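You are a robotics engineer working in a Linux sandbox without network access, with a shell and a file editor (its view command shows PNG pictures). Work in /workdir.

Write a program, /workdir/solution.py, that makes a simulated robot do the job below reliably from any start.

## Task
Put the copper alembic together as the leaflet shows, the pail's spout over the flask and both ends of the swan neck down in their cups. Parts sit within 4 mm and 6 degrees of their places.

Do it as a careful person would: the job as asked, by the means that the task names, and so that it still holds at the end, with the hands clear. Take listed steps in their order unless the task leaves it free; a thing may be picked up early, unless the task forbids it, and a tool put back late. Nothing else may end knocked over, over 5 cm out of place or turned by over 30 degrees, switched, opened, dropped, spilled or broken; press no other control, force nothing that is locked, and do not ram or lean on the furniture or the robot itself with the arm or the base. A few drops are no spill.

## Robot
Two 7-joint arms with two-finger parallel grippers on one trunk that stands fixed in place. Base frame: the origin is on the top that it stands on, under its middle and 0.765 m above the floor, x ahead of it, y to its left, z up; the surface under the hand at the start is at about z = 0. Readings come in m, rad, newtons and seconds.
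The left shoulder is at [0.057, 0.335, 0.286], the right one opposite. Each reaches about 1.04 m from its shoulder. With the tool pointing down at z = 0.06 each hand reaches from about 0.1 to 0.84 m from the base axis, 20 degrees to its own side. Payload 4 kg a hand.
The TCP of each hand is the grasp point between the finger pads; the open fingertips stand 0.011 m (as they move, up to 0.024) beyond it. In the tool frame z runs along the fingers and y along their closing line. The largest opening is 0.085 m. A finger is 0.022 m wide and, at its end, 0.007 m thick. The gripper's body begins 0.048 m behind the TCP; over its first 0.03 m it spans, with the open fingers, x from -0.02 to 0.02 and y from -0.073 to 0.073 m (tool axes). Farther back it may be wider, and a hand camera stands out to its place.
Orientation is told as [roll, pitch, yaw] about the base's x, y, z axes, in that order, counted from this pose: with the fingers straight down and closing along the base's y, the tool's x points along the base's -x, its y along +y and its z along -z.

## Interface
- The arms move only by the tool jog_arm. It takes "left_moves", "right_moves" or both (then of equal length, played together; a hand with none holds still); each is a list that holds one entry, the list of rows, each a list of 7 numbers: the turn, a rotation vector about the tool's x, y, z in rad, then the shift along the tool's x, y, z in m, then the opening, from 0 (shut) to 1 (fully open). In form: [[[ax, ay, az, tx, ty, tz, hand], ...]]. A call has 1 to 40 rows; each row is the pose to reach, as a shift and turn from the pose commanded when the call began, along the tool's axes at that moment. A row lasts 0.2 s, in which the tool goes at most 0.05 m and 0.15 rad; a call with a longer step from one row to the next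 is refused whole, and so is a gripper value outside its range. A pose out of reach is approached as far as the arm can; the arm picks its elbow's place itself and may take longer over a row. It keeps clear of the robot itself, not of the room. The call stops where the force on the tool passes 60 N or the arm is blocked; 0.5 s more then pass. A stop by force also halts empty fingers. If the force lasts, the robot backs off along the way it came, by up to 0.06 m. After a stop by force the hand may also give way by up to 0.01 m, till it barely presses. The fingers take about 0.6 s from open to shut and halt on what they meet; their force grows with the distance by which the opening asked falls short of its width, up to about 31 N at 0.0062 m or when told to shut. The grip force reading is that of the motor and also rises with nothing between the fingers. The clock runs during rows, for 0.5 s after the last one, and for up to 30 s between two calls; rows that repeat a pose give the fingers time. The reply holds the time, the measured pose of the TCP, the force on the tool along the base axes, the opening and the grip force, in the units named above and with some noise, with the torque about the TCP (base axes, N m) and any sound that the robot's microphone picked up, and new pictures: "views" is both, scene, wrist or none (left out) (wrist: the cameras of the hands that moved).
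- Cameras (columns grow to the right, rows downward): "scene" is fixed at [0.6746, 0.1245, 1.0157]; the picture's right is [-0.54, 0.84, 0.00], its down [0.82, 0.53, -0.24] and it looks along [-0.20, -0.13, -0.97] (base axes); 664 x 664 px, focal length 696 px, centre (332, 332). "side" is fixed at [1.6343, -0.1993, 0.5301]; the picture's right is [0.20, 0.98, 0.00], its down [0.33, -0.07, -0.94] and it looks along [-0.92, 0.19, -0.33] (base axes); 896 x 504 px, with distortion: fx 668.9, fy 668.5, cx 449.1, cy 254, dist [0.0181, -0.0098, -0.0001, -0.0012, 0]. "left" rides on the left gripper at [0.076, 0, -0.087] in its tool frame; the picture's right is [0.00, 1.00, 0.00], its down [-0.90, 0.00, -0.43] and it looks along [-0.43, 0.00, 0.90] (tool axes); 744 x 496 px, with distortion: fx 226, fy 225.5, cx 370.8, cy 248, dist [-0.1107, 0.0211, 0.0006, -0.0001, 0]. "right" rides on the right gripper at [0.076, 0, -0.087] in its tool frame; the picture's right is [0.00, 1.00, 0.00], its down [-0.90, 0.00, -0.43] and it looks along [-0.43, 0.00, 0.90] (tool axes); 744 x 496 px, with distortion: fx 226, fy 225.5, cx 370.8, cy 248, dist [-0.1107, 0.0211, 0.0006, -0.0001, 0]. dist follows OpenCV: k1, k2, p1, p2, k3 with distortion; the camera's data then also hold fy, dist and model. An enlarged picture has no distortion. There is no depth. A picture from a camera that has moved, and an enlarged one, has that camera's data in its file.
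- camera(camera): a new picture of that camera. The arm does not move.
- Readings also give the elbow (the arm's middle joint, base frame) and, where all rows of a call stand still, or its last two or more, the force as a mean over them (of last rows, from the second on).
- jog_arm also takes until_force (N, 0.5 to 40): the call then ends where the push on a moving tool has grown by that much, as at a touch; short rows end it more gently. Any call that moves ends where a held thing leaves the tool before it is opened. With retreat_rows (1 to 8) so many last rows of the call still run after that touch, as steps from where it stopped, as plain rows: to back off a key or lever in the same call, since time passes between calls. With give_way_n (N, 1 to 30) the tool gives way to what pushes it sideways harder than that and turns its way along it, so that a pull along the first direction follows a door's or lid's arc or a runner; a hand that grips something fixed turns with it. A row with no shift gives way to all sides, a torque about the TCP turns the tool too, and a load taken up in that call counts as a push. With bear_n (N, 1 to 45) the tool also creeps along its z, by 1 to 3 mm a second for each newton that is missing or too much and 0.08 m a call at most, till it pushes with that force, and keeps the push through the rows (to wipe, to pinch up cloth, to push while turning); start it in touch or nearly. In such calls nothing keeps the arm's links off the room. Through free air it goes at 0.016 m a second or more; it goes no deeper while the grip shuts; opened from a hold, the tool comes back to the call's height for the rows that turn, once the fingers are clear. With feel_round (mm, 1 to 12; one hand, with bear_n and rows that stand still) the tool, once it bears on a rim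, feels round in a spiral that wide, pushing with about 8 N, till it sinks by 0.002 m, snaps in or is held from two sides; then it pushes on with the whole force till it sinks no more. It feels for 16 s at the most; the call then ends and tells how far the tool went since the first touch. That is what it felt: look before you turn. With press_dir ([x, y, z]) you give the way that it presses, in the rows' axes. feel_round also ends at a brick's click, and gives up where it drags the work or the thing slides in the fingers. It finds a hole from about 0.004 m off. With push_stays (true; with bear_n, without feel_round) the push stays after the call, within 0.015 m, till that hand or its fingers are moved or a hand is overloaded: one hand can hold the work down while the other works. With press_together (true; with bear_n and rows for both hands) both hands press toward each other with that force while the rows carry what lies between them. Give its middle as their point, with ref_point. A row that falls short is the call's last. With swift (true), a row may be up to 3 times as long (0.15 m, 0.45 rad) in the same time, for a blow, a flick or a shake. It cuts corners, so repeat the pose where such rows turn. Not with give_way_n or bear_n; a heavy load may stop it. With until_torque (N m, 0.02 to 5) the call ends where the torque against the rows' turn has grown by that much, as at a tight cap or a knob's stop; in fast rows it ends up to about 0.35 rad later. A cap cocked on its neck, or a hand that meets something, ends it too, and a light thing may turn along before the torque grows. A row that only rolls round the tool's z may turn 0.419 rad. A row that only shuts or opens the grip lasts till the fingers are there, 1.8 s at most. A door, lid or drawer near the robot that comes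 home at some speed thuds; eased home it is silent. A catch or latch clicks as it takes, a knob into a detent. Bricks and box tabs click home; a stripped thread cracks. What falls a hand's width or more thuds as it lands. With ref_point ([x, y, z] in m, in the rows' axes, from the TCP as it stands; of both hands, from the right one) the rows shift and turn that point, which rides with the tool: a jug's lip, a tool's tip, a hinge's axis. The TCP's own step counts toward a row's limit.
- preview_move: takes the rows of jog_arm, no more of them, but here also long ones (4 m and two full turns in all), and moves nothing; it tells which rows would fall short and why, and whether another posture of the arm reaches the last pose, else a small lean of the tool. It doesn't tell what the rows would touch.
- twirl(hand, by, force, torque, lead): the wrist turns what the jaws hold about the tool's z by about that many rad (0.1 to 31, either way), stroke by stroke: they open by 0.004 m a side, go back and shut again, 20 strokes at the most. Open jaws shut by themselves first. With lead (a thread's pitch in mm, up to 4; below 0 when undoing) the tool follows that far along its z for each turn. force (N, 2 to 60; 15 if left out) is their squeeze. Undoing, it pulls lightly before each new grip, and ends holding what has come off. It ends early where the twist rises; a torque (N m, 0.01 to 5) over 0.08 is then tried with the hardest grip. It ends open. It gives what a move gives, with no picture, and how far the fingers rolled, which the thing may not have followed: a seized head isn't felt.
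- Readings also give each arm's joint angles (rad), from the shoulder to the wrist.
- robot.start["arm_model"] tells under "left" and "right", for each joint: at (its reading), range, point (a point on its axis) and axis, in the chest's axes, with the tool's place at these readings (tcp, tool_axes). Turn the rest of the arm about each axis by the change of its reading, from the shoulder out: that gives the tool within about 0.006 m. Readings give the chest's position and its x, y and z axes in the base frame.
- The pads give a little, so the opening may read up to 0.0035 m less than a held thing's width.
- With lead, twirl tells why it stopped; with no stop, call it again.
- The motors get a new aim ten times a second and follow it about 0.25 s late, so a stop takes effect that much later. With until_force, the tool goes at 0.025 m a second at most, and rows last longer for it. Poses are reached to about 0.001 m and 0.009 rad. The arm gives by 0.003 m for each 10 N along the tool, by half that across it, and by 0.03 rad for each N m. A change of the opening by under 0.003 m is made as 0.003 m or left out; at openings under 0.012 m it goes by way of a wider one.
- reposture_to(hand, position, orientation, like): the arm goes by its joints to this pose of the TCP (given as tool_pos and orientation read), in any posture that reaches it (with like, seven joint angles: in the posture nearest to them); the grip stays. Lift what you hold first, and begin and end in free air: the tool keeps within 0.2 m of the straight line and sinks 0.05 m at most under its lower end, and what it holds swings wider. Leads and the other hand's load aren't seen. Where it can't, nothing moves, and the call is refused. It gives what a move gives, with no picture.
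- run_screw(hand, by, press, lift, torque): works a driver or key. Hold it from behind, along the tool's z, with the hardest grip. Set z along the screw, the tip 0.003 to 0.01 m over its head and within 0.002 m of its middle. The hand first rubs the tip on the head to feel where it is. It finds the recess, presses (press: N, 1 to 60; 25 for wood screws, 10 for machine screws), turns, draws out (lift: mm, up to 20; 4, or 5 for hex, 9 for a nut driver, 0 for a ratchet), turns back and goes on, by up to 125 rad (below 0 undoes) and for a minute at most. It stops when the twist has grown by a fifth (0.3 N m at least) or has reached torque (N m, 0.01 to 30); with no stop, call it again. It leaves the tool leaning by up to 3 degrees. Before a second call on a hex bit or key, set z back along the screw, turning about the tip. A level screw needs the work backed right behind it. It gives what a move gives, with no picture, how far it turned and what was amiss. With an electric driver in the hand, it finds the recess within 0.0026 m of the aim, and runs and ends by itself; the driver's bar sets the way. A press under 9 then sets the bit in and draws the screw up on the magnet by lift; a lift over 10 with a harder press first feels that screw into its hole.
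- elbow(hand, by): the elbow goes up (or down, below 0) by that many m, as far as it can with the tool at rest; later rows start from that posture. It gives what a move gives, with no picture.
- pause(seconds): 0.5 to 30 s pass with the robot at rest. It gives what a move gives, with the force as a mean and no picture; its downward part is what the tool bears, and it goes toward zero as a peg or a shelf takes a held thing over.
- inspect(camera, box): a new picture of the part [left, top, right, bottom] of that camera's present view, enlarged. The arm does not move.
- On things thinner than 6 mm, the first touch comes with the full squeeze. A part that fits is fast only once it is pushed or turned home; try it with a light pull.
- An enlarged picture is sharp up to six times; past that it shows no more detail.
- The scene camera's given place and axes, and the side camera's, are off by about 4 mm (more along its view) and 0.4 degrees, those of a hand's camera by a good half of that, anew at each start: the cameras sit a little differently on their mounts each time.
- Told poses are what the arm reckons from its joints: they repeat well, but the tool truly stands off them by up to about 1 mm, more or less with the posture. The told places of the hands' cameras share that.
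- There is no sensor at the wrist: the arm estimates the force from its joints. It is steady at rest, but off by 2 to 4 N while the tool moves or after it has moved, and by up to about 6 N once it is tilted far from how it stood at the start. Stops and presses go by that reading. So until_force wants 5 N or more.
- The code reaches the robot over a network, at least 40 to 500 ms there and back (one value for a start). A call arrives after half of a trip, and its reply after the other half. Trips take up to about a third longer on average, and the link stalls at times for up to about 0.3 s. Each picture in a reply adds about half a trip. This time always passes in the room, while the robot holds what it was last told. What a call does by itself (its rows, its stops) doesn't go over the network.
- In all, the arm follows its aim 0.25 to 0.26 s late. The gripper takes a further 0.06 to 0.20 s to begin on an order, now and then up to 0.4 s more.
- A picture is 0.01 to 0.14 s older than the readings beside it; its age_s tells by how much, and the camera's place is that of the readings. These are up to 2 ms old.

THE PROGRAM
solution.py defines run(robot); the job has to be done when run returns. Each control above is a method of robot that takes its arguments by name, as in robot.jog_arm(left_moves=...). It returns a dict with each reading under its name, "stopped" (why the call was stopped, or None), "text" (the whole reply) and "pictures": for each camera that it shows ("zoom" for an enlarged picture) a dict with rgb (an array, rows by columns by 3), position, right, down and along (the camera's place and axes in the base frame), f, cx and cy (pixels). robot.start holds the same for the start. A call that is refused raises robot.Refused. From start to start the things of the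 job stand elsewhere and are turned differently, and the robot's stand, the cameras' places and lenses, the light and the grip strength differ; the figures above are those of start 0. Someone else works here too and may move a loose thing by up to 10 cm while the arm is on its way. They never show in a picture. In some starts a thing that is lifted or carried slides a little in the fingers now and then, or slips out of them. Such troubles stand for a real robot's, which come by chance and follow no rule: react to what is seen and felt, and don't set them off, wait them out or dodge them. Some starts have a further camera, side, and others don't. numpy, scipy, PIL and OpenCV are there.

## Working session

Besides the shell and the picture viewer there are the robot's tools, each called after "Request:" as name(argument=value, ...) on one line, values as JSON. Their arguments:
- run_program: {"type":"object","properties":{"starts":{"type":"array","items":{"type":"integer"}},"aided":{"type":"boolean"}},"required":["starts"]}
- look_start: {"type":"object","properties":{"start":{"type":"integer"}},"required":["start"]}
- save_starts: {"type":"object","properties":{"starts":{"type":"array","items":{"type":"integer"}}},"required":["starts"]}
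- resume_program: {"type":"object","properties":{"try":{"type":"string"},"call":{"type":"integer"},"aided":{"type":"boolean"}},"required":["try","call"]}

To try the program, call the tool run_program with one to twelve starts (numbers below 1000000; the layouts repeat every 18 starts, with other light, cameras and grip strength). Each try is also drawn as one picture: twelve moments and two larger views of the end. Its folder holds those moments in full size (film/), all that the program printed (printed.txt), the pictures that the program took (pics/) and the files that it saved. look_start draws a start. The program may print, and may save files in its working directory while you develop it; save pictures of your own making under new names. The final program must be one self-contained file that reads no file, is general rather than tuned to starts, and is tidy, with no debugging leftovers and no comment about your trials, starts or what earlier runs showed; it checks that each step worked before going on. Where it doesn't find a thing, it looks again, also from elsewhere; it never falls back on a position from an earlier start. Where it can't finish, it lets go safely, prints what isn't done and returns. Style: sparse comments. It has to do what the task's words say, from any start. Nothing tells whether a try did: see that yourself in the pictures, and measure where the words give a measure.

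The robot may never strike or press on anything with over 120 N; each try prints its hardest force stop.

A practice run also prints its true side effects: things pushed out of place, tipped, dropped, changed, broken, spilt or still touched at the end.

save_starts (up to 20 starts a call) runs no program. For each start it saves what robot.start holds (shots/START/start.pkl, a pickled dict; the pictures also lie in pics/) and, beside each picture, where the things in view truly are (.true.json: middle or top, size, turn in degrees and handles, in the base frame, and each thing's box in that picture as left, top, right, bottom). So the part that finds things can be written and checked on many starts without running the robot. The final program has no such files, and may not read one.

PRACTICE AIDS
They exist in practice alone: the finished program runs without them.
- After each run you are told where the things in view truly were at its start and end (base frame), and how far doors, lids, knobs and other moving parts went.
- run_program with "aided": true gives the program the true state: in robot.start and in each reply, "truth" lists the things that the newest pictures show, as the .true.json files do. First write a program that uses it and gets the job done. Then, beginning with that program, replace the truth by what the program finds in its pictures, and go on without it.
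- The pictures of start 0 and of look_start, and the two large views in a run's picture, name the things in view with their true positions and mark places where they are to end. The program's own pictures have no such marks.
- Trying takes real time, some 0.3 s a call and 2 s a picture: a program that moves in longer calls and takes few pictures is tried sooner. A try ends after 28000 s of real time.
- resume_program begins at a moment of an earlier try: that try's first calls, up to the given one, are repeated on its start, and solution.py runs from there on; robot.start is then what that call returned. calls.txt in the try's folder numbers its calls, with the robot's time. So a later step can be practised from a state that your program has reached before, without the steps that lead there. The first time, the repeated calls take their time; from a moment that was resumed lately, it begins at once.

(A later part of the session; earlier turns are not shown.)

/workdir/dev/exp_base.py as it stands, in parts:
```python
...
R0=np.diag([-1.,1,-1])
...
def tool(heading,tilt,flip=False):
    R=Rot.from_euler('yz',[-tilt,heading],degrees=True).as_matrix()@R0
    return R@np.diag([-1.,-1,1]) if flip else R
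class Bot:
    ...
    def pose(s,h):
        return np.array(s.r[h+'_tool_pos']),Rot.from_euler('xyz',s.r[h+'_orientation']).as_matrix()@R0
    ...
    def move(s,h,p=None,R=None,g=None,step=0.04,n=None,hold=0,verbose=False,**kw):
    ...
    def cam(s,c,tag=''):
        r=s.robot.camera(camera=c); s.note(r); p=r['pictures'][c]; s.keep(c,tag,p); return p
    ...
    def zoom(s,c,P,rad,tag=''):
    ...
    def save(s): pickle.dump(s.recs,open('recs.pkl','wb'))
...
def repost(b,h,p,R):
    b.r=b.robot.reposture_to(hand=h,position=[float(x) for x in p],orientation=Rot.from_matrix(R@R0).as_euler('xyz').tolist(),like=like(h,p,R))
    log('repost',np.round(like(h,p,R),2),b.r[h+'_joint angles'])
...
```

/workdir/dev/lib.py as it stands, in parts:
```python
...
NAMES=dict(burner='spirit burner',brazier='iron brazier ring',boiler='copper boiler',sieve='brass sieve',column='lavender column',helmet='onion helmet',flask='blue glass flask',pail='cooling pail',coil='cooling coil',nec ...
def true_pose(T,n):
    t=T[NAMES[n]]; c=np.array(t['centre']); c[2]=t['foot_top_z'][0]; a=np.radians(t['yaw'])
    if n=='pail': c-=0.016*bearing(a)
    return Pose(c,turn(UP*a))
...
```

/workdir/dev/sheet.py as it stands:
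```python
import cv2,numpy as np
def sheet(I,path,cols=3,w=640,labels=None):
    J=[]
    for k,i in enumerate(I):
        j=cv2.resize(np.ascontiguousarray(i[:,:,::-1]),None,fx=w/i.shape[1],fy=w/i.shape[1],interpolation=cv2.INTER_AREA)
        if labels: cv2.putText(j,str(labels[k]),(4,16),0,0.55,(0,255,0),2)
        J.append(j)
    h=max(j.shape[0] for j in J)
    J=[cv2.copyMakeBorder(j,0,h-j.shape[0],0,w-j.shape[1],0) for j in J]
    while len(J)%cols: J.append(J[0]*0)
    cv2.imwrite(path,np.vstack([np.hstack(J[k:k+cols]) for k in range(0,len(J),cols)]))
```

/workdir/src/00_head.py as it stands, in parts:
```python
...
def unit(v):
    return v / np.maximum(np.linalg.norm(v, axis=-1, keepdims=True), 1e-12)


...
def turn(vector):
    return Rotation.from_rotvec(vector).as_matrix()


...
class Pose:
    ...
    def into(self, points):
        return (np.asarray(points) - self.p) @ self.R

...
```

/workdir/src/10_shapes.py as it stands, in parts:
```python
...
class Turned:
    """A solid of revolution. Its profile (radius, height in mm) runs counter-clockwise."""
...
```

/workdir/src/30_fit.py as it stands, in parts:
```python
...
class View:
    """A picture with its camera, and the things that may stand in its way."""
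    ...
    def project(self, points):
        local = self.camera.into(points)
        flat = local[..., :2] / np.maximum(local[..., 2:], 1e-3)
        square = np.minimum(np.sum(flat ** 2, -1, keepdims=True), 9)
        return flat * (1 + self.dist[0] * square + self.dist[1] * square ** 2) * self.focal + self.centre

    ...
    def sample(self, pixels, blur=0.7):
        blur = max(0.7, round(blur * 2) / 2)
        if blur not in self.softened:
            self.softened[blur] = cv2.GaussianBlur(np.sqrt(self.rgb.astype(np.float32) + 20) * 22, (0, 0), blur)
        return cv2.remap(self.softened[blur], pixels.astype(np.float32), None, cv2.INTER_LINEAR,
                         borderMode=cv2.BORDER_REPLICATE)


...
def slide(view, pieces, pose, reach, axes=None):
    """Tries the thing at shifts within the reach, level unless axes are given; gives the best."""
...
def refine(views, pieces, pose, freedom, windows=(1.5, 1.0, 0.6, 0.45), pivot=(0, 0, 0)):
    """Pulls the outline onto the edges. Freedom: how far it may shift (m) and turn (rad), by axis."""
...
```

View /workdir/view/a.png

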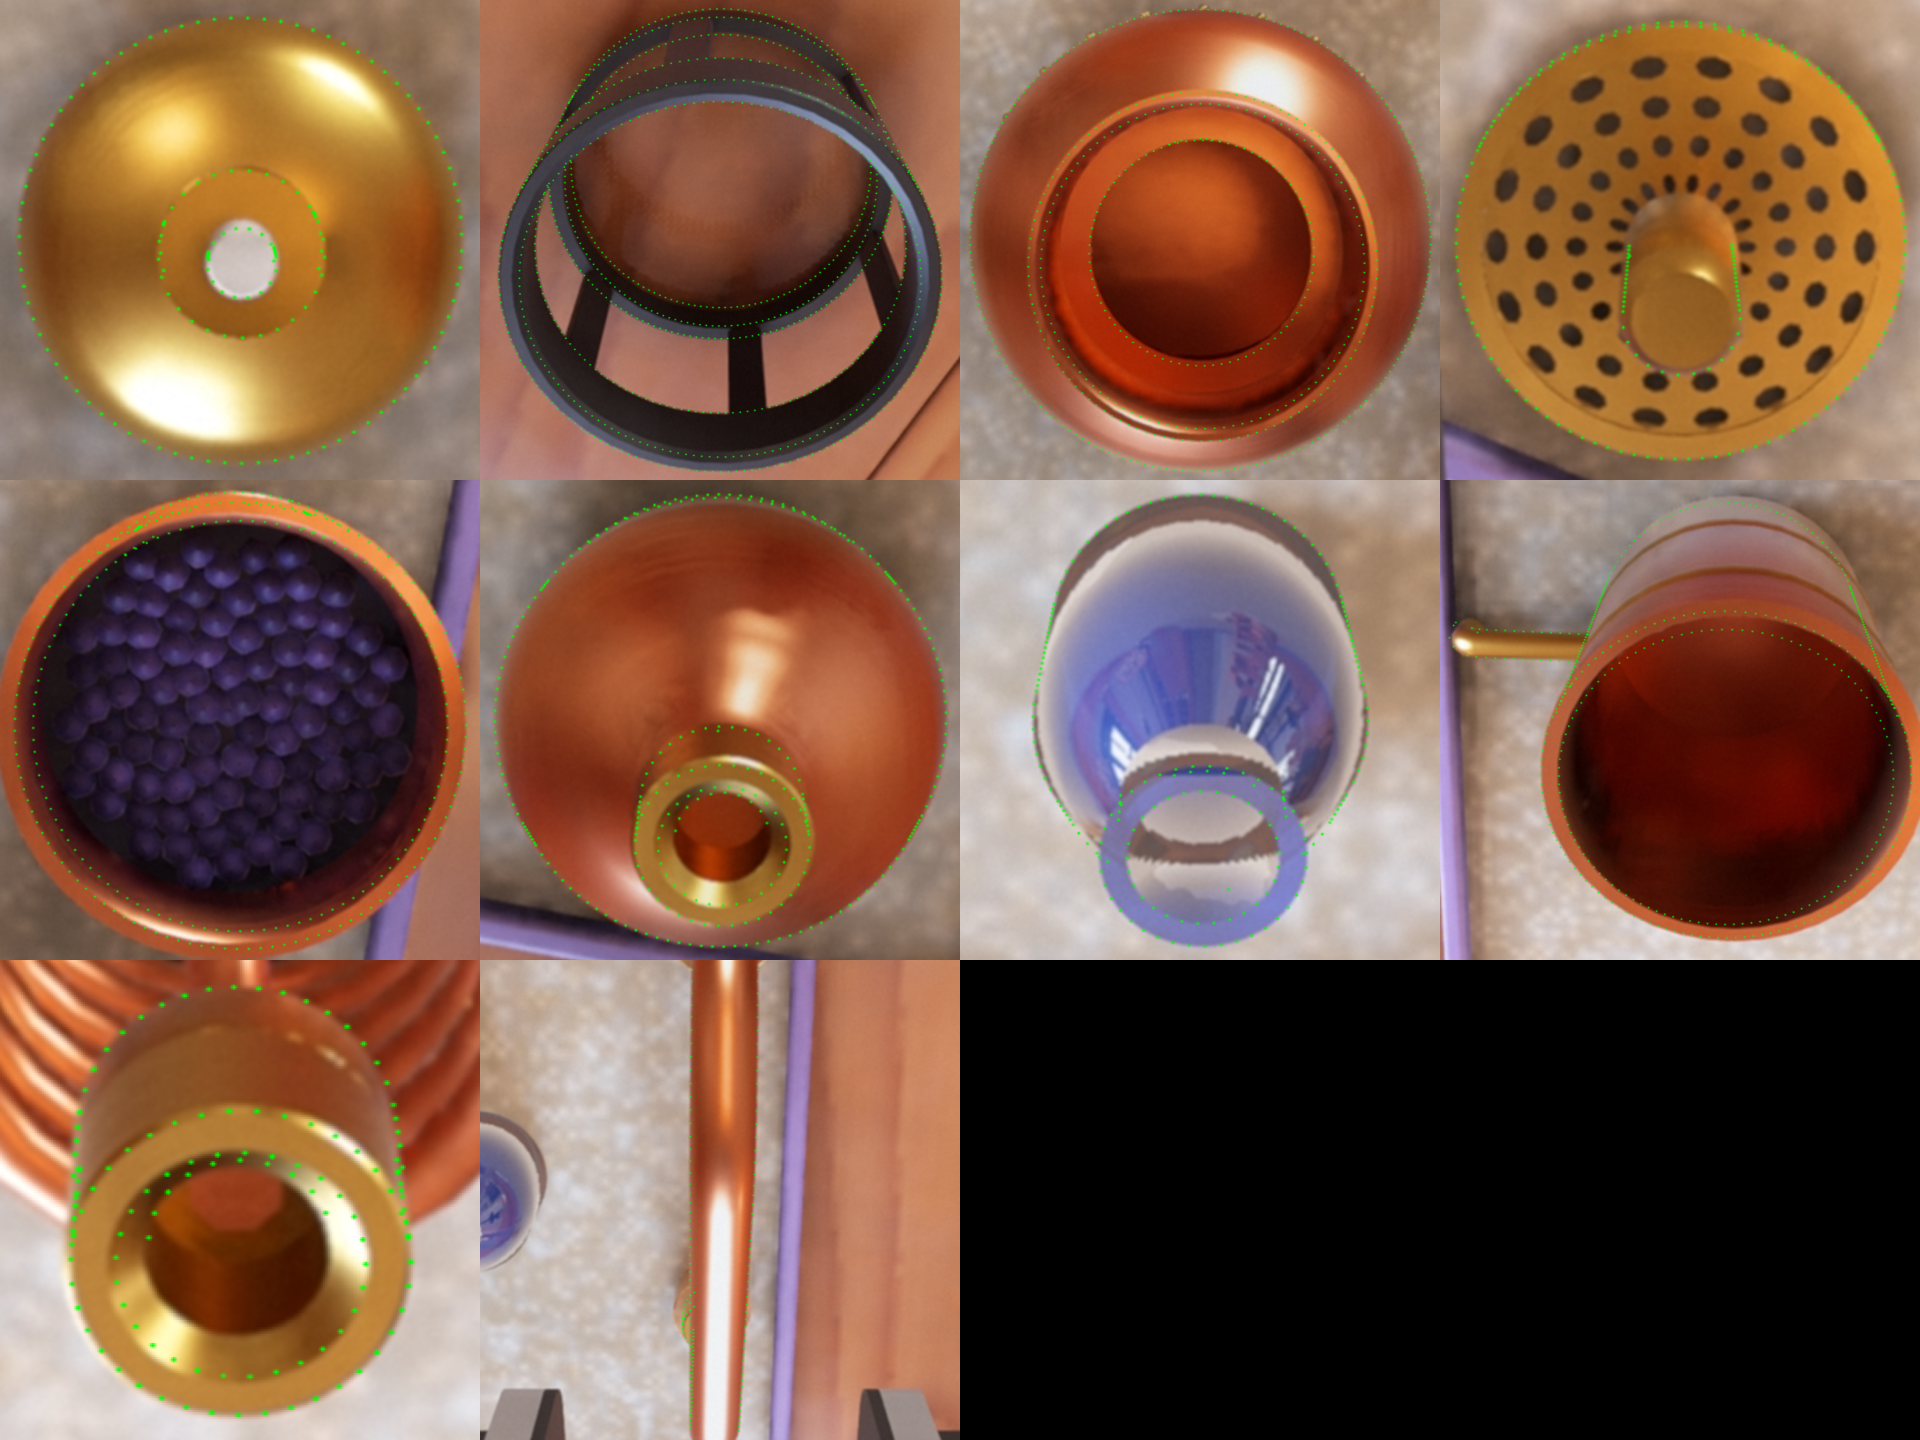

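```bash
cd /workdir; python3 - <<'E'
exec(open('dev/lib.py').read())
for s in range(18):
    d=pickle.load(open(f'shots/{s}/start.pkl','rb'))['pictures']
    print(s,[(c,round(float(np.percentile(np.abs(cv2.Laplacian(cv2.GaussianBlur(d[c]['rgb'][...,1].astype('f4'),(0,0),0.6),-1)),99))),int(d[c]['rgb'].mean())) for c in('left','right','scene')],end='; ')
E
cat dev/exp_base.py > solution.py; cat >> solution.py <<'E'
def run(robot):
    b=Bot(robot); h='left'
    b.move('right',[0.25,-0.3,0.36],R0)
    repost(b,h,[0.5,0.25,0.25],tool(-20,0,True)); b.cam('scene'); T=dict(b.truth)
    for g in (1,0.7,0.4):
        b.move(h,g=g,n=1); p,R=b.pose(h); b.zoom(h,p+R[:,2]*0.0,0.045,'fingers')
    b.move(h,g=1,n=1)
    def look(n,c,rad,views):
        az=np.degrees(np.arctan2(c[1]-0.33,c[0]-0.06))
        for hd,t,back,up in views:
            R=tool(az+hd,t,True); a=np.radians(az+hd)
            p=np.array(c)+[-back*np.cos(a),-back*np.sin(a),0]; p[2]=up
            b.move(h,p,R); b.zoom(h,c,rad,n)
    st=T['alembic stand']; a=np.radians(st['yaw']); u=np.array([np.cos(a),np.sin(a),0]); c=np.array(st['centre'])
    V=[(0,0,0.07,0.135),(80,0,0.0,0.135),(-80,0,0.0,0.135),(0,25,0.04,0.135)]
    look('stand',c-u*0.068-[0,0,0.03],0.05,V); look('stand',c+u*0.044+[0,0,0.045],0.045,V); look('stand',c+u*0.102-[0,0,0.03],0.035,[(0,0,0.05,0.135),(80,0,0.05,0.135),(140,0,0.0,0.135)])
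    look('stand',c,0.11,[(0,0,0.05,0.2),(90,0,0.05,0.2),(-90,0,0.05,0.2)])
    for n in ('cooling coil','cooling pail','blue glass flask','swan neck','spirit burner','lavender column','onion helmet','brass sieve','iron brazier ring','copper boiler'):
        c=np.array(T[n]['centre']); top=T[n]['foot_top_z'][1]; far=np.hypot(c[0]-0.06,c[1]-0.33)>0.64
        up=max(top+0.04,0.125) if far or c[1]<0.1 else 0.17
        V=[(0,0,0.07,up),(80,0,0.0,up),(-80,0,0.0,up),(0,0,-0.02,up)] if not far else [(0,25,0.06,up),(40,35,0.0,up),(-35,35,0.0,up),(0,25,-0.04,up)]
        look(n,c,max(T[n]['size'])*0.55+0.008,V)
    b.save()
E
```

```text
0 [('left', 78, 122), ('right', 53, 128), ('scene', 91, 132)]; 1 [('left', 63, 128), ('right', 29, 117), ('scene', 76, 135)]; 2 [('left', 52, 131), ('right', 69, 127), ('scene', 74, 141)]; 3 [('left', 77, 133), ('right', 38, 113), ('scene', 107, 141)]; 4 [('left', 34, 131), ('right', 44, 116), ('scene', 86, 133)]; 5 [('left', 51, 125), ('right', 77, 128), ('scene', 76, 134)]; 6 [('left', 67, 123), ('right', 43, 123), ('scene', 96, 141)]; 7 [('left', 21, 107), ('right', 57, 121), ('scene', 110, 151)]; 8 [('left', 28, 133), ('right', 43, 117), ('scene', 75, 142)]; 9 [('left', 70, 131), ('right', 60, 124), ('scene', 63, 135)]; 10 [('left', 56, 123), ('right', 48, 118), ('scene', 80, 129)]; 11 [('left', 39, 137), ('right', 61, 127), ('scene', 103, 170)]; 12 [('left', 28, 119), ('right', 44, 113), ('scene', 85, 132)]; 13 [('left', 56, 150), ('right', 62, 153), ('scene', 69, 167)]; 14 [('left', 69, 132), ('right', 46, 124), ('scene', 75, 151)]; 15 [('left', 29, 123), ('right', 51, 135), ('scene', 61, 117)]; 16 [('left', 46, 123), ('right', 51, 101), ('scene', 82, 120)]; 17 [('left', 41, 117), ('right', 41, 118), ('scene', 86, 118)]; 
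```

Request:
run_program(starts=[9], aided=true)

```text
start 9: the program ran to its end; ended at 182 s after 118 calls; force stops 0; side effects: none; picture: runs/007_start9/film.png
truly, at the start (base frame, m): alembic stand middle [0.44, -0.04, 0.049], turned 135.0 degrees; spirit burner middle [0.597, 0.011, 0.02], turned 145.0 degrees; onion helmet middle [0.608, -0.163, 0.042], turned 134.0 degrees; iron brazier ring middle [0.752, -0.039, 0.037], turned 134.0 degrees; lavender column middle [0.685, 0.046, 0.03], turned 78.0 degrees; copper boiler middle [0.729, -0.21, 0.052], turned 122.0 degrees; swan neck middle [0.274, 0.141, 0.075], turned 134.0 degrees; brass sieve middle [0.68, -0.094, 0.023], turned 134.0 degrees; cooling coil middle [0.363, 0.164, 0.061], turned 134.0 degrees; cooling pail middle [0.476, 0.288, 0.046], turned 8.0 degrees; blue glass flask middle [0.309, 0.281, 0.036], turned 11.0 degrees; alembic leaflet middle [0.264, -0.227, 0.133], turned 123.0 degrees; alembic part tray middle [0.344, 0.249, 0.043], turned 134.0 degrees; flower bunch middle [0.57, -0.456, 0.254], turned 45.0 degrees; flower jug middle [0.598, -0.458, 0.101], turned -5.0 degrees; alembic part tray middle [0.725, -0.148, 0.007], turned 134.0 degrees
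truly, at the end (base frame, m): alembic stand middle [0.44, -0.04, 0.049], turned 135.0 degrees; spirit burner middle [0.597, 0.011, 0.02], turned 145.0 degrees; onion helmet middle [0.608, -0.163, 0.042], turned 134.0 degrees; iron brazier ring middle [0.752, -0.039, 0.037], turned 134.0 degrees; lavender column middle [0.685, 0.046, 0.03], turned 78.0 degrees; copper boiler middle [0.729, -0.21, 0.052], turned 122.0 degrees; swan neck middle [0.274, 0.141, 0.075], turned 134.0 degrees; brass sieve middle [0.68, -0.094, 0.023], turned 134.0 degrees; cooling coil middle [0.363, 0.164, 0.061], turned 134.0 degrees; cooling pail middle [0.476, 0.288, 0.046], turned 8.0 degrees; blue glass flask middle [0.309, 0.281, 0.036], turned 11.0 degrees; alembic part tray middle [0.725, -0.148, 0.007], turned 134.0 degrees; wire napkin holder middle [0.788, -0.477, 0.046], turned 31.0 degrees; flower jug middle [0.598, -0.458, 0.101], turned -5.0 degrees; alembic leaflet middle [0.264, -0.227, 0.133], turned 123.0 degrees; white napkin middle [0.788, -0.477, 0.013], its own corners [[0.762, -0.582, 0.012], [0.767, -0.58, 0.013], [0.763, -0.576, 0.014], [0.761, -0.575, 0.015]], 27% lying open
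```

```bash
cd /workdir; grep -n 'reach\|stop' runs/007_start9/log.txt | cut -c1-220; python3 - <<'E'
exec(open('dev/lib.py').read())
R=pickle.load(open('runs/007_start9/recs.pkl','rb'))
print([(i,r['tag']) for i,r in enumerate(R) if i==0 or r['tag']!=R[i-1]['tag']])
idx=[1,3,4,5,8,9,12,14,15,18,19,21]
sheet([R[i]['pic']['rgb'] for i in idx],'view/a.png',3,640,idx)
E
```

```text
21:      ['left hand out of reach, approached as far as the arm can: row 20 (row 20: joint 6, 7 at its end (1 is at the shoulder); short by 0.003 m and 0.087 rad)', "left joints allow a turn about the tool's z of: [6.283
23:      ['left hand out of reach, approached as far as the arm can: row 1 (row 1: joint 6, 7 at its end (1 is at the shoulder); short by 0.011 m and 0.122 rad)', "left joints allow a turn about the tool's z of: [6.283, 
63:      ['left hand out of reach, approached as far as the arm can: row 2 (row 2: joint 4 at its end (1 is at the shoulder); short by 0.004 m and 0.052 rad)', "left joints allow a turn about the tool's z of: [2.443, -3.
[(0, ''), (1, 'fingers'), (4, 'stand'), (18, 'cooling coil'), (22, 'cooling pail'), (26, 'blue glass flask'), (30, 'swan neck'), (34, 'spirit burner'), (38, 'lavender column'), (42, 'onion helmet'), (46, 'brass sieve'), (50, 'iron brazier ring'), (54, 'copper boiler')]
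```

View /workdir/view/a.png

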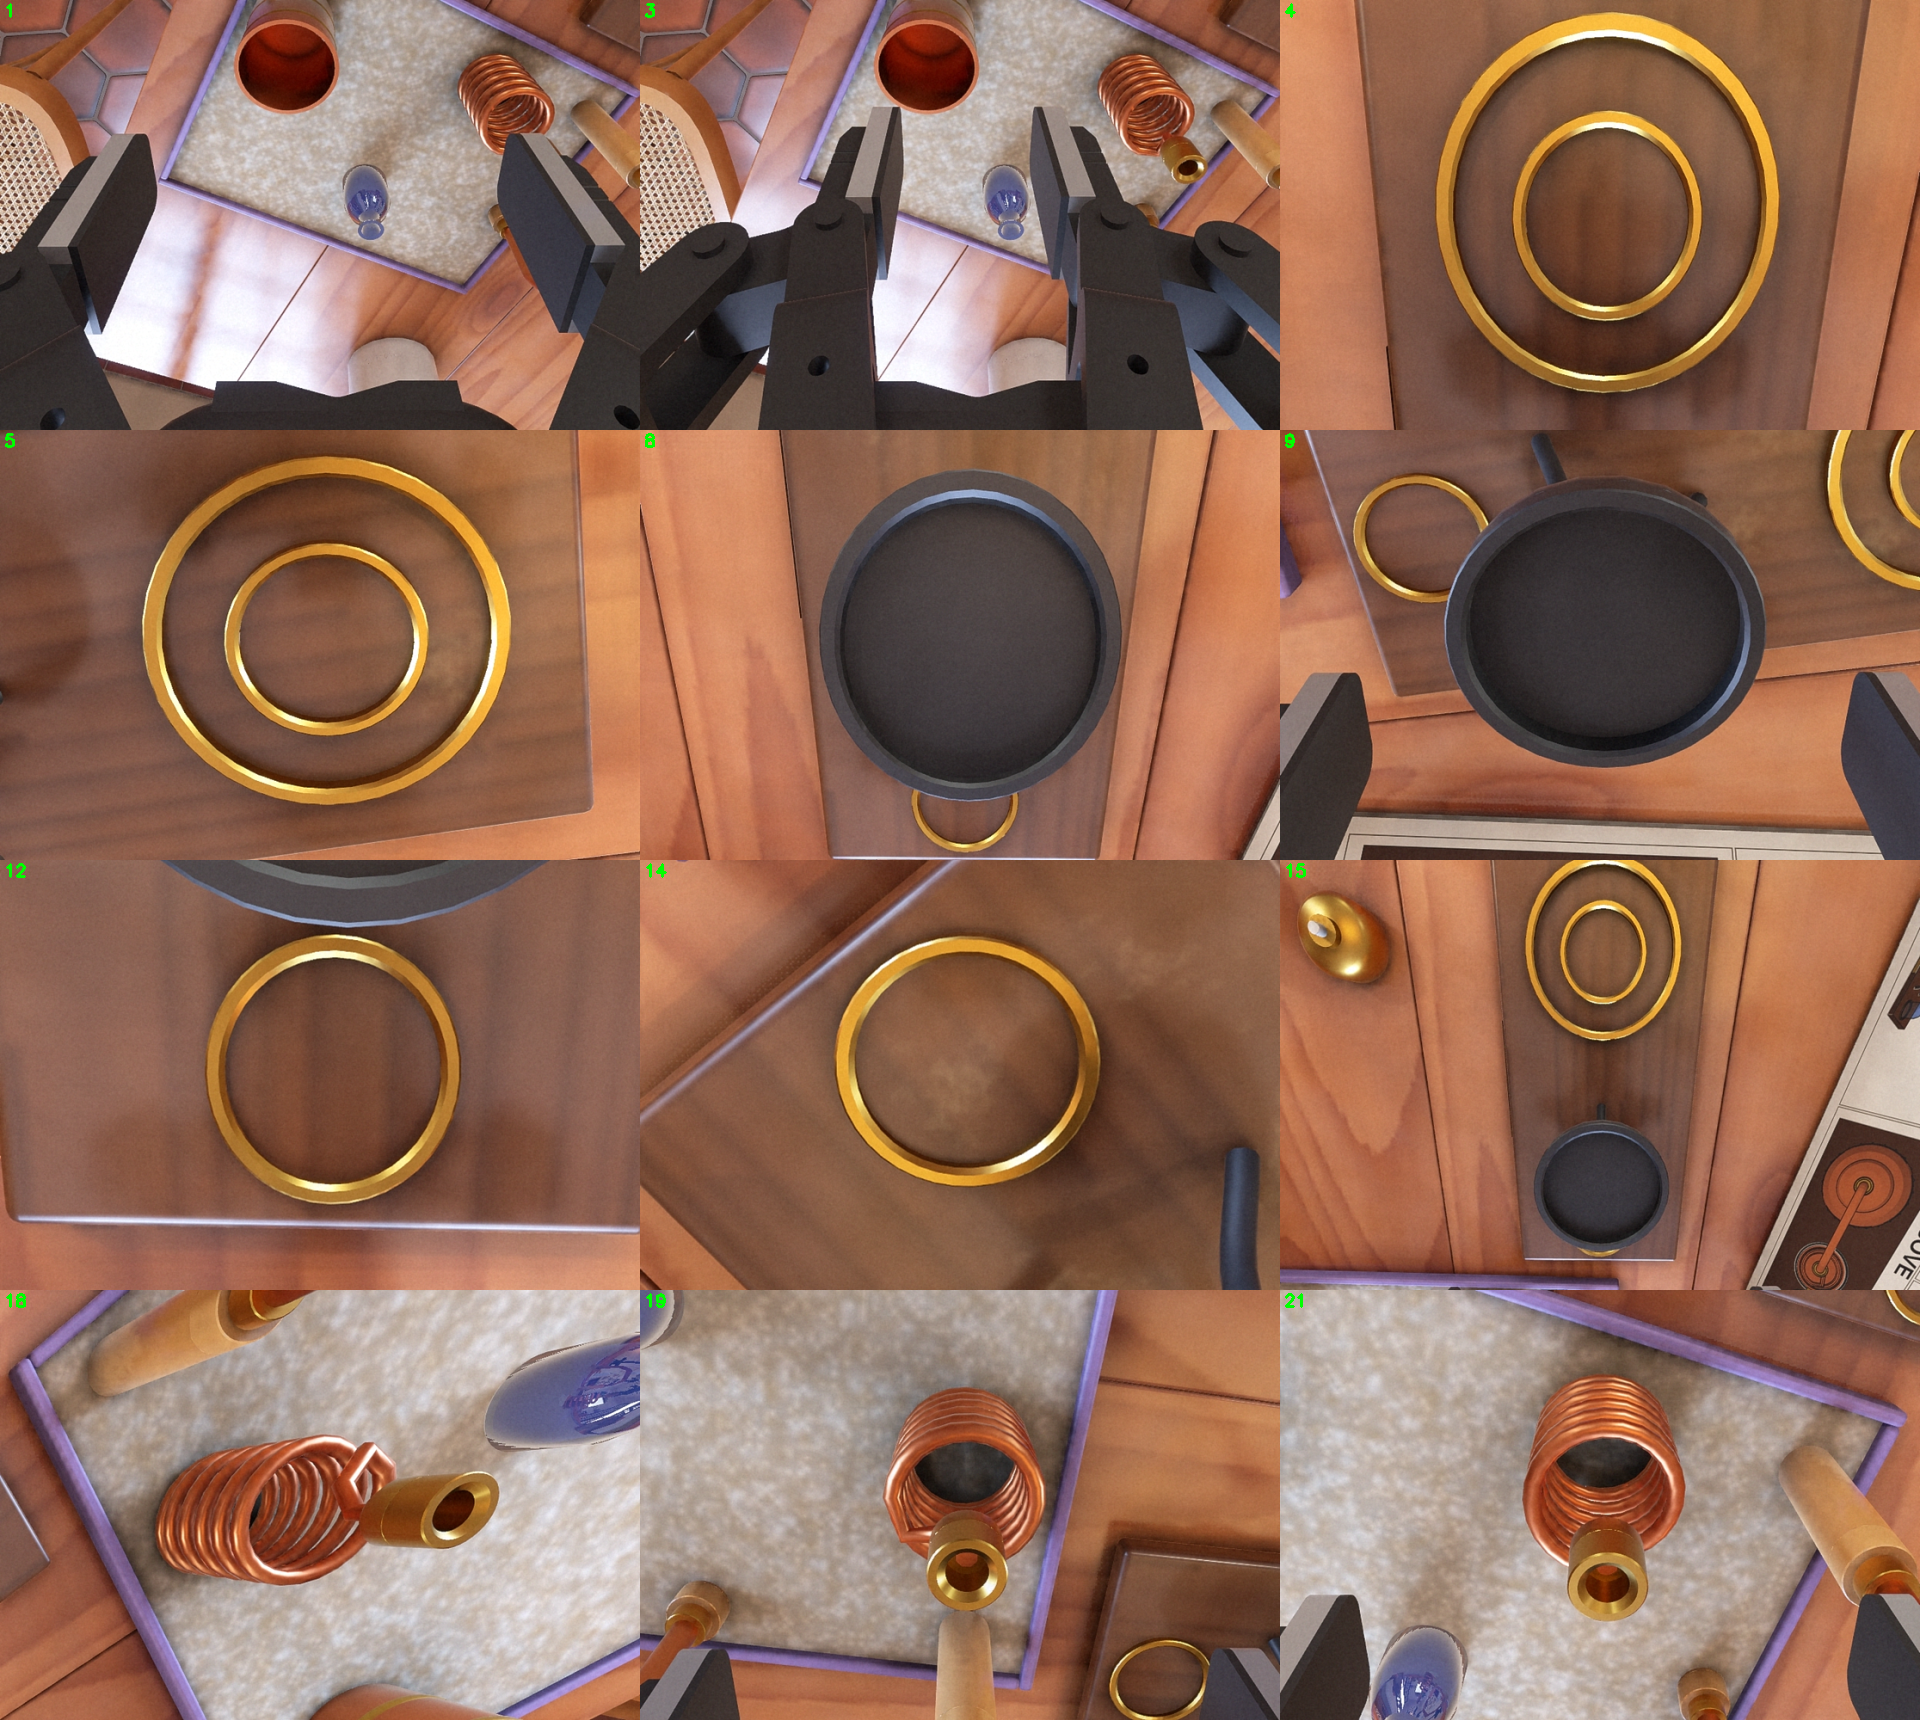

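```bash
cd /workdir; cat > dev/ba.py <<'E'
exec(open('dev/lib.py').read())
from scipy.optimize import least_squares
R=pickle.load(open('runs/007_start9/recs.pkl','rb')); T=R[0]['truth']
# camera from burner, sieve, helmet, brazier, boiler, flask bearings
obs=[]
for r in R[18:]:
    n={v:k for k,v in NAMES.items()}[r['tag']]
    if n in('neck','coil'): continue
    v=View(r['pic']); p0=true_pose(T,n); p=slide(v,SHAPES[n],p0,0.006); f=refine([v],SHAPES[n],p,np.array([1*MM]*3+[0,0,0.05]))
    top=SHAPES[n][0].profile[:,1].max()*UP*0.7
    obs.append((n,v,v.camera.into(f.pose.out(top)),f.match,p0.out(top)))
def res(x):
    o=[]
    for n,v,c,m,t in obs:
        C=v.camera@Pose(x[:3],turn(x[3:6])); q=C.into(t); o+=list((q/q[2]*c[2]-c)[:2]*1e3*(m>0.55))
    return np.r_[o,x[:3]/0.003,x[3:]/0.005]
s=least_squares(res,np.zeros(6),loss='soft_l1',f_scale=0.5,x_scale=1e-3); print(s.x*1e3)
for (n,v,c,m,t),e in zip(obs,s.fun.reshape(-1,2)): print(n,round(m,2),e,end='|')
np.save('dev/cam9.npy',s.x)
C=Pose(s.x[:3],turn(s.x[3:6]))
def evid(views,centres,rs,zs):
    E=np.zeros((len(zs),len(rs))); a=np.linspace(0,2*np.pi,120,False); rad=np.stack([np.cos(a),np.sin(a),0*a],1)
    for v,c in zip(views,centres):
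        for i,z in enumerate(zs):
            P=c+rs[:,None,None]*rad+z*UP; U=v.project(P); t=v.project(P+np.cross(UP,rad)*1e-4)-U; N=unit(t[...,::-1]*[1,-1])
            g=np.linalg.norm(v.sample(U+N)-v.sample(U-N),axis=2); E[i]+=(g/(g+15)).mean(1)
    return E/len(views)
def centre(v,c,rings):
    P=[Turned([(0,z-0.5),(r,z-0.5),(r,z),(0,z)],[(r,z)],clear=True) for r,z in rings]
    p=slide(v,P,Pose(c),0.002); return refine([v],P,p,np.array([1*MM,1*MM,0,0,0,0])).pose.p
I=[];L=[]
st=true_pose(T,'stand')
for n,idx,c,ring,rr,zz in [('ring',[4,5,6,7],st.out([-0.068,0,0]),(43,22),(18,46),(12,28)),('dish',[8,9,10,11],st.out([0.044,0,0]),(34,98),(20,48),(86,102)),('fl',[12,13,14],st.out([0.102,0,0]),(22,22),(10,38),(12,28)),
   ('pail',[22,23,24,25],None,(29,75),(12,40),(63,79)),('column',[38,39,40,41],None,(29,60),(12,40),(48,64)),('brazier',[50,51,52,53],None,(38,58),(20,48),(44,60)),('boiler',[54,55,56,57],None,(28,88),(12,40),(64,92)),('helmet',[42,43,44,45],None,(9.5,68),(0,28),(56,72)),('coil',[19,20,21],None,(9.5,105),(0,28),(92,108))]:
    if c is None: c=true_pose(T,n).p
    vs=[View(R[i]['pic']) for i in idx]
    for v in vs: v.camera=v.camera@C
    cs=[centre(v,c,[ring]) for v in vs]; print(n,[st.into(x)[:2]*1e3 if n in('ring','dish','fl') else (x-c)[:2]*1e3 for x in cs])
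    rs=np.arange(*rr,0.1)*MM; zs=np.arange(*zz,0.2)[::-1]*MM
    E=evid(vs,cs,rs,zs); im=cv2.applyColorMap(np.uint8(np.clip(E/0.75,0,1)*255),cv2.COLORMAP_INFERNO)[:,:,::-1]; im=cv2.resize(im,None,fx=2.2,fy=4.4)
    for r in range(rr[0],rr[1],2): cv2.putText(im,str(r),(int((r-rr[0])*22),im.shape[0]-3),0,0.4,(0,255,0),1); cv2.line(im,(int((r-rr[0])*22),im.shape[0]),(int((r-rr[0])*22),im.shape[0]-25),(0,255,0))
    for z in range(zz[0],zz[1],2): cv2.putText(im,'_'+str(z),(0,int((zz[1]-z)*22)-4),0,0.4,(0,255,0),1)
    pk=(ndimage.maximum_filter(E,(9,9))==E)&(E>0.27); print('   ',[(round(rs[j]*1e3,1).item(),round(zs[i]*1e3,1).item(),round(E[i,j],2).item()) for i,j in zip(*np.nonzero(pk))])
    I.append(im);L.append(n)
sheet(I,'view/a.png',3,616,L)
E
python3 dev/ba.py
```

```text
[-1.06  2.38 -0.32 -0.36  0.36 -0.49]
pail 0.4 [-0. -0.]|pail 0.53 [ 0. -0.]|pail 0.6 [-0.39  0.59]|pail 0.63 [-0.4 -0.2]|flask 1.0 [-0.29  0.08]|flask 0.93 [ 0.24 -0.39]|flask 0.94 [0.71 0.7 ]|flask 0.93 [-0.2  -0.16]|burner 0.91 [ 0.06 -0.27]|burner 0.95 [ 0.6  -0.47]|burner 0.94 [0.19 0.29]|burner 0.95 [ 0.11 -0.37]|column 0.51 [-0.  0.]|column 0.55 [0.24 0.76]|column 0.55 [-0.  0.]|column 0.52 [0. 0.]|helmet 0.64 [-0.44  0.06]|helmet 0.67 [-0.23 -0.46]|helmet 0.76 [0.03 0.17]|helmet 0.73 [-0.46 -0.24]|sieve 0.84 [-0.14 -0.06]|sieve 0.84 [ 0.13 -0.  ]|sieve 0.84 [0.2  0.21]|sieve 0.84 [0.12 0.12]|brazier 0.57 [-0.01 -0.06]|brazier 0.56 [ 0.29 -0.18]|brazier 0.56 [ 0.03 -0.1 ]|brazier 0.65 [ 0.16 -0.01]|boiler 0.62 [-0.12  0.23]|boiler 0.62 [-0.36  0.05]|boiler 0.53 [0. 0.]|boiler 0.64 [-0.07  0.37]|ring [array([-67.68,  -0.21]), array([-67.18,   0.36]), array([-68.44,   0.17]), array([-67.8 ,  -0.33])]
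    [(23.1, 27.6, 0.63), (40.2, 27.4, 0.33), (21.2, 27.0, 0.62), (37.9, 26.2, 0.68), (20.3, 25.0, 0.64), (39.7, 22.8, 0.76), (43.0, 22.0, 0.84), (21.7, 21.8, 0.76), (38.7, 21.8, 0.86), (23.9, 21.0, 0.84), (20.7, 20.6, 0.82), (20.9, 17.8, 0.76), (40.6, 17.8, 0.59), (38.9, 17.2, 0.67), (22.3, 16.4, 0.63), (44.4, 14.4, 0.56), (22.5, 13.8, 0.64), (24.7, 12.4, 0.61), (21.6, 12.2, 0.62), (41.8, 12.0, 0.57)]
dish [array([44.04,  0.18]), array([44.48,  0.24]), array([44.04,  0.05]), array([44.25,  0.19])]
    [(31.4, 101.2, 0.31), (28.9, 100.4, 0.54), (28.2, 99.2, 0.4), (30.5, 98.6, 0.61), (34.0, 98.0, 0.75), (29.5, 97.4, 0.76), (31.2, 95.2, 0.49), (36.8, 94.2, 0.29), (29.2, 94.0, 0.44), (29.5, 92.4, 0.46), (32.1, 92.0, 0.43), (34.0, 91.6, 0.34), (34.5, 91.0, 0.34), (31.2, 90.0, 0.49), (36.2, 89.0, 0.46), (33.1, 87.8, 0.44), (30.7, 87.4, 0.39), (32.3, 86.0, 0.44)]
fl [array([101.87,  -0.1 ]), array([102.47,   0.1 ]), array([102.8 ,   0.29])]
    [(17.6, 26.4, 0.49), (18.6, 26.4, 0.49), (19.6, 22.0, 0.78), (21.9, 21.6, 0.8), (18.6, 20.8, 0.82), (20.3, 17.4, 0.44), (19.6, 14.8, 0.59), (21.7, 12.0, 0.46)]
pail [array([-1.52, -1.54]), array([-0.32,  0.5 ]), array([0.48, 0.91]), array([ 0.41, -1.6 ])]
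    [(28.6, 78.8, 0.4), (31.0, 78.8, 0.29), (27.2, 77.4, 0.51), (29.6, 77.4, 0.42), (22.0, 76.8, 0.29), (26.3, 74.6, 0.49), (28.8, 74.4, 0.55), (22.6, 74.2, 0.27), (31.4, 73.8, 0.38), (22.9, 71.6, 0.27), (33.2, 71.4, 0.31), (27.1, 70.8, 0.43), (31.7, 70.4, 0.42), (27.5, 69.4, 0.43), (24.6, 68.2, 0.33), (30.4, 68.0, 0.42), (25.3, 66.6, 0.35), (31.0, 66.4, 0.42), (29.5, 65.8, 0.4), (31.8, 65.4, 0.42), (36.6, 64.8, 0.29), (25.4, 63.6, 0.36), (37.4, 63.6, 0.29), (28.9, 63.0, 0.43)]
column [array([ 0. , -0.9]), array([ 0.09, -0.28]), array([-0.11, -0.48]), array([-0.08, -0.54])]
    [(19.9, 63.4, 0.4), (12.3, 63.0, 0.44), (16.5, 63.0, 0.44), (22.2, 63.0, 0.39), (14.7, 62.8, 0.44), (18.6, 62.8, 0.42), (24.5, 62.8, 0.47), (13.6, 62.6, 0.44), (20.1, 62.2, 0.4), (17.6, 62.0, 0.42), (14.7, 61.8, 0.44), (13.0, 61.6, 0.45), (15.9, 61.6, 0.44), (17.1, 61.0, 0.43), (18.2, 60.4, 0.42), (22.7, 60.2, 0.38), (25.0, 60.2, 0.46), (26.8, 60.0, 0.78), (29.0, 60.0, 0.65), (25.7, 59.6, 0.5), (13.6, 59.4, 0.45), (18.1, 59.2, 0.43), (17.0, 59.0, 0.43), (16.3, 58.6, 0.43), (21.2, 58.6, 0.39), (12.2, 58.2, 0.45), (15.1, 58.2, 0.44), (19.3, 57.8, 0.43), (23.3, 57.8, 0.39), (25.4, 57.4, 0.54), (17.4, 57.2, 0.44), (12.2, 57.0, 0.45), (13.9, 56.6, 0.45), (15.3, 56.6, 0.43), (14.5, 56.4, 0.44), (16.3, 56.2, 0.43), (19.6, 56.2, 0.44), (13.8, 55.4, 0.45), (18.9, 54.6, 0.42), (12.2, 54.4, 0.44), (12.9, 54.4, 0.45), (16.5, 54.4, 0.43), (17.1, 54.4, 0.43), (17.7, 54.0, 0.44), (21.1, 54.0, 0.41), (24.6, 54.0, 0.46), (16.4, 53.4, 0.43), (13.1, 53.2, 0.45), (19.8, 52.8, 0.44), (25.3, 52.8, 0.48), (15.0, 52.6, 0.44), (19.0, 52.4, 0.43), (12.0, 52.2, 0.45), (30.1, 51.8, 0.35), (12.9, 51.2, 0.46), (17.4, 51.2, 0.44), (22.0, 51.2, 0.4), (15.0, 51.0, 0.44), (20.0, 51.0, 0.44), (13.8, 50.8, 0.45), (25.4, 50.6, 0.47),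 (30.2, 50.4, 0.35), (16.9, 50.2, 0.44), (19.9, 49.6, 0.44), (13.8, 49.4, 0.45), (12.4, 49.2, 0.47), (17.6, 49.2, 0.43), (19.2, 48.8, 0.43), (23.3, 48.8, 0.38), (14.7, 48.2, 0.44), (15.5, 48.2, 0.43), (17.9, 48.0, 0.43), (20.3, 48.0, 0.44), (25.1, 48.0, 0.5), (26.3, 48.0, 0.44)]
brazier [array([-0.05,  0.07]), array([-0.2 ,  0.31]), array([-0.04,  0.1 ]), array([0.01, 0.12])]
    [(24.7, 59.8, 0.29), (25.2, 59.8, 0.29), (30.6, 59.6, 0.33), (29.1, 59.2, 0.31), (23.5, 58.4, 0.3), (26.3, 58.2, 0.28), (35.7, 58.2, 0.61), (38.0, 57.8, 0.83), (25.2, 57.6, 0.29), (34.2, 56.6, 0.6), (23.8, 56.4, 0.3), (25.6, 55.0, 0.29), (24.2, 54.4, 0.3), (28.5, 54.0, 0.32), (25.9, 53.4, 0.28), (40.9, 52.6, 0.28), (26.5, 52.2, 0.29), (24.7, 51.8, 0.29), (23.6, 51.6, 0.28), (30.6, 50.6, 0.3), (26.6, 50.0, 0.29), (37.1, 49.2, 0.32), (43.1, 49.2, 0.28), (31.5, 49.0, 0.3), (36.0, 48.8, 0.33), (43.5, 48.2, 0.28), (23.9, 48.0, 0.29), (38.4, 47.2, 0.34), (26.1, 47.0, 0.27), (40.0, 46.6, 0.43), (42.3, 46.6, 0.3), (35.8, 46.4, 0.32), (24.3, 46.2, 0.29), (30.2, 46.0, 0.32), (25.9, 45.8, 0.27), (28.0, 44.8, 0.3), (34.1, 44.6, 0.66), (43.0, 44.6, 0.29), (31.7, 44.2, 0.3), (24.7, 44.0, 0.29), (26.6, 44.0, 0.27), (29.3, 44.0, 0.27), (30.6, 44.0, 0.32), (38.0, 44.0, 0.33)]
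boiler [array([ 0.  , -0.22]), array([ 0.09, -0.42]), array([-0.03, -0.31]), array([ 0.06, -0.35])]
    [(21.2, 91.8, 0.34), (24.1, 91.8, 0.46), (13.2, 91.2, 0.3), (23.5, 91.0, 0.46), (35.6, 89.8, 0.32), (16.2, 89.2, 0.35), (18.5, 89.2, 0.34), (13.6, 89.0, 0.3), (25.4, 88.6, 0.5), (26.7, 88.6, 0.79), (28.1, 88.0, 0.73), (34.0, 87.4, 0.34), (23.9, 86.6, 0.47), (14.5, 86.2, 0.31), (34.2, 86.0, 0.34), (25.5, 85.2, 0.57), (32.7, 84.6, 0.29), (17.1, 84.4, 0.36), (31.8, 84.0, 0.28), (38.2, 83.8, 0.34), (20.7, 82.4, 0.28), (15.7, 82.2, 0.31), (24.3, 82.2, 0.47), (27.9, 81.0, 0.61), (38.6, 80.8, 0.35), (26.5, 80.6, 0.51), (36.6, 79.0, 0.37), (26.9, 78.8, 0.51), (17.0, 77.6, 0.32), (25.4, 77.2, 0.51), (28.2, 77.2, 0.59), (35.4, 74.8, 0.33), (33.2, 73.8, 0.27), (26.4, 73.6, 0.51), (30.1, 71.6, 0.48), (34.2, 70.8, 0.28), (39.7, 69.6, 0.4), (17.7, 68.4, 0.27), (39.1, 67.8, 0.41), (33.1, 67.2, 0.35), (28.1, 66.4, 0.5), (20.0, 66.0, 0.83), (25.7, 65.6, 0.64), (36.2, 65.4, 0.27), (39.9, 64.0, 0.43)]
helmet [array([-0.48, -0.34]), array([-0.5 , -0.31]), array([-0.19, -0.07]), array([-0.5 , -0.38])]
    [(21.7, 70.8, 0.3), (25.2, 70.8, 0.27), (12.2, 69.2, 0.27), (22.0, 68.8, 0.3), (7.5, 68.0, 0.76), (9.6, 68.0, 0.73), (5.5, 66.0, 0.75), (24.4, 66.0, 0.29), (24.9, 65.4, 0.3), (19.4, 63.2, 0.27), (10.1, 62.6, 0.52), (23.3, 62.6, 0.33), (24.9, 62.0, 0.3), (13.1, 61.2, 0.27), (7.6, 60.6, 0.43), (20.5, 60.0, 0.28), (5.3, 58.8, 0.45), (24.1, 58.6, 0.35), (21.5, 57.4, 0.28), (7.6, 56.8, 0.39), (5.4, 56.2, 0.51), (10.1, 56.2, 0.48), (8.5, 56.0, 0.35), (24.9, 56.0, 0.35), (25.9, 56.0, 0.33)]
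coil [array([-0.37, -0.81]), array([ 0.25, -0.77]), array([ 0.32, -1.27])]
    [(18.5, 107.8, 0.32), (20.3, 107.8, 0.31), (24.8, 107.8, 0.29), (8.5, 107.6, 0.58), (21.5, 107.4, 0.32), (27.9, 107.4, 0.29), (26.7, 107.2, 0.29), (27.2, 106.4, 0.29), (16.7, 106.2, 0.31), (0.0, 106.0, 0.36), (4.0, 106.0, 0.51), (15.4, 105.8, 0.3), (21.4, 105.8, 0.32), (9.7, 105.2, 0.75), (23.3, 105.2, 0.3), (7.4, 105.0, 0.65), (16.2, 105.0, 0.3), (24.5, 104.8, 0.29), (26.4, 104.8, 0.28), (18.7, 104.4, 0.34), (0.0, 103.8, 0.5), (22.8, 103.8, 0.3), (25.7, 103.8, 0.28), (21.8, 103.6, 0.31), (25.1, 103.4, 0.29), (5.5, 102.8, 0.75), (18.9, 102.8, 0.34), (8.6, 102.4, 0.49), (9.1, 101.8, 0.49), (18.2, 101.8, 0.35), (25.8, 101.8, 0.29), (1.2, 101.2, 0.43), (19.9, 100.8, 0.33), (15.6, 100.4, 0.32), (25.0, 100.2, 0.29), (23.2, 100.0, 0.31), (10.1, 99.8, 0.41), (18.2, 99.8, 0.34), (19.5, 99.8, 0.33), (0.0, 99.4, 0.59), (7.1, 99.0, 0.48), (12.4, 98.8, 0.43), (19.1, 98.8, 0.34), (26.0, 98.8, 0.28), (7.6, 98.2, 0.48), (22.5, 98.2, 0.31), (3.1, 97.4, 0.55), (19.4, 97.4, 0.34), (25.4, 97.0, 0.29), (11.7, 96.8, 0.45), (14.1, 96.4, 0.41), (16.2, 96.4, 0.36), (23.5, 96.4, 0.32), (26.3, 96.4, 0.28), (3.8, 96.2, 0.5), (12.4, 95.8, 0.4), (22.4, 95.8, 0.3), (0.3, 95.0, 0.41), (18.9, 95.0, 0.34), (24.1, 95.0, 0.31), (23.0, 94.8, 0.3), (24.6, 94.8, 0.31), (15.4, 94.2, 0.42), (21.3, 94.2, 0.33), (2.9, 94.0, 0.61), (5.0, 94.0, 0.45), (17.8, 93.8, 0.36), (26.9, 93.8, 0.28), (0.0, 93.6, 0.4), (24.5, 93.4, 0.31), (10.4, 93.2, 0.51), (18.3, 93.2, 0.36), (22.1, 92.8, 0.32), (27.9, 92.6, 0.28), (12.5, 92.4, 0.44), (0.9, 92.2, 0.44), (25.7, 92.2, 0.3), (1.8, 92.0, 0.47), (14.3, 92.0, 0.42), (21.1, 92.0, 0.32), (23.7, 92.0, 0.3)]
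```

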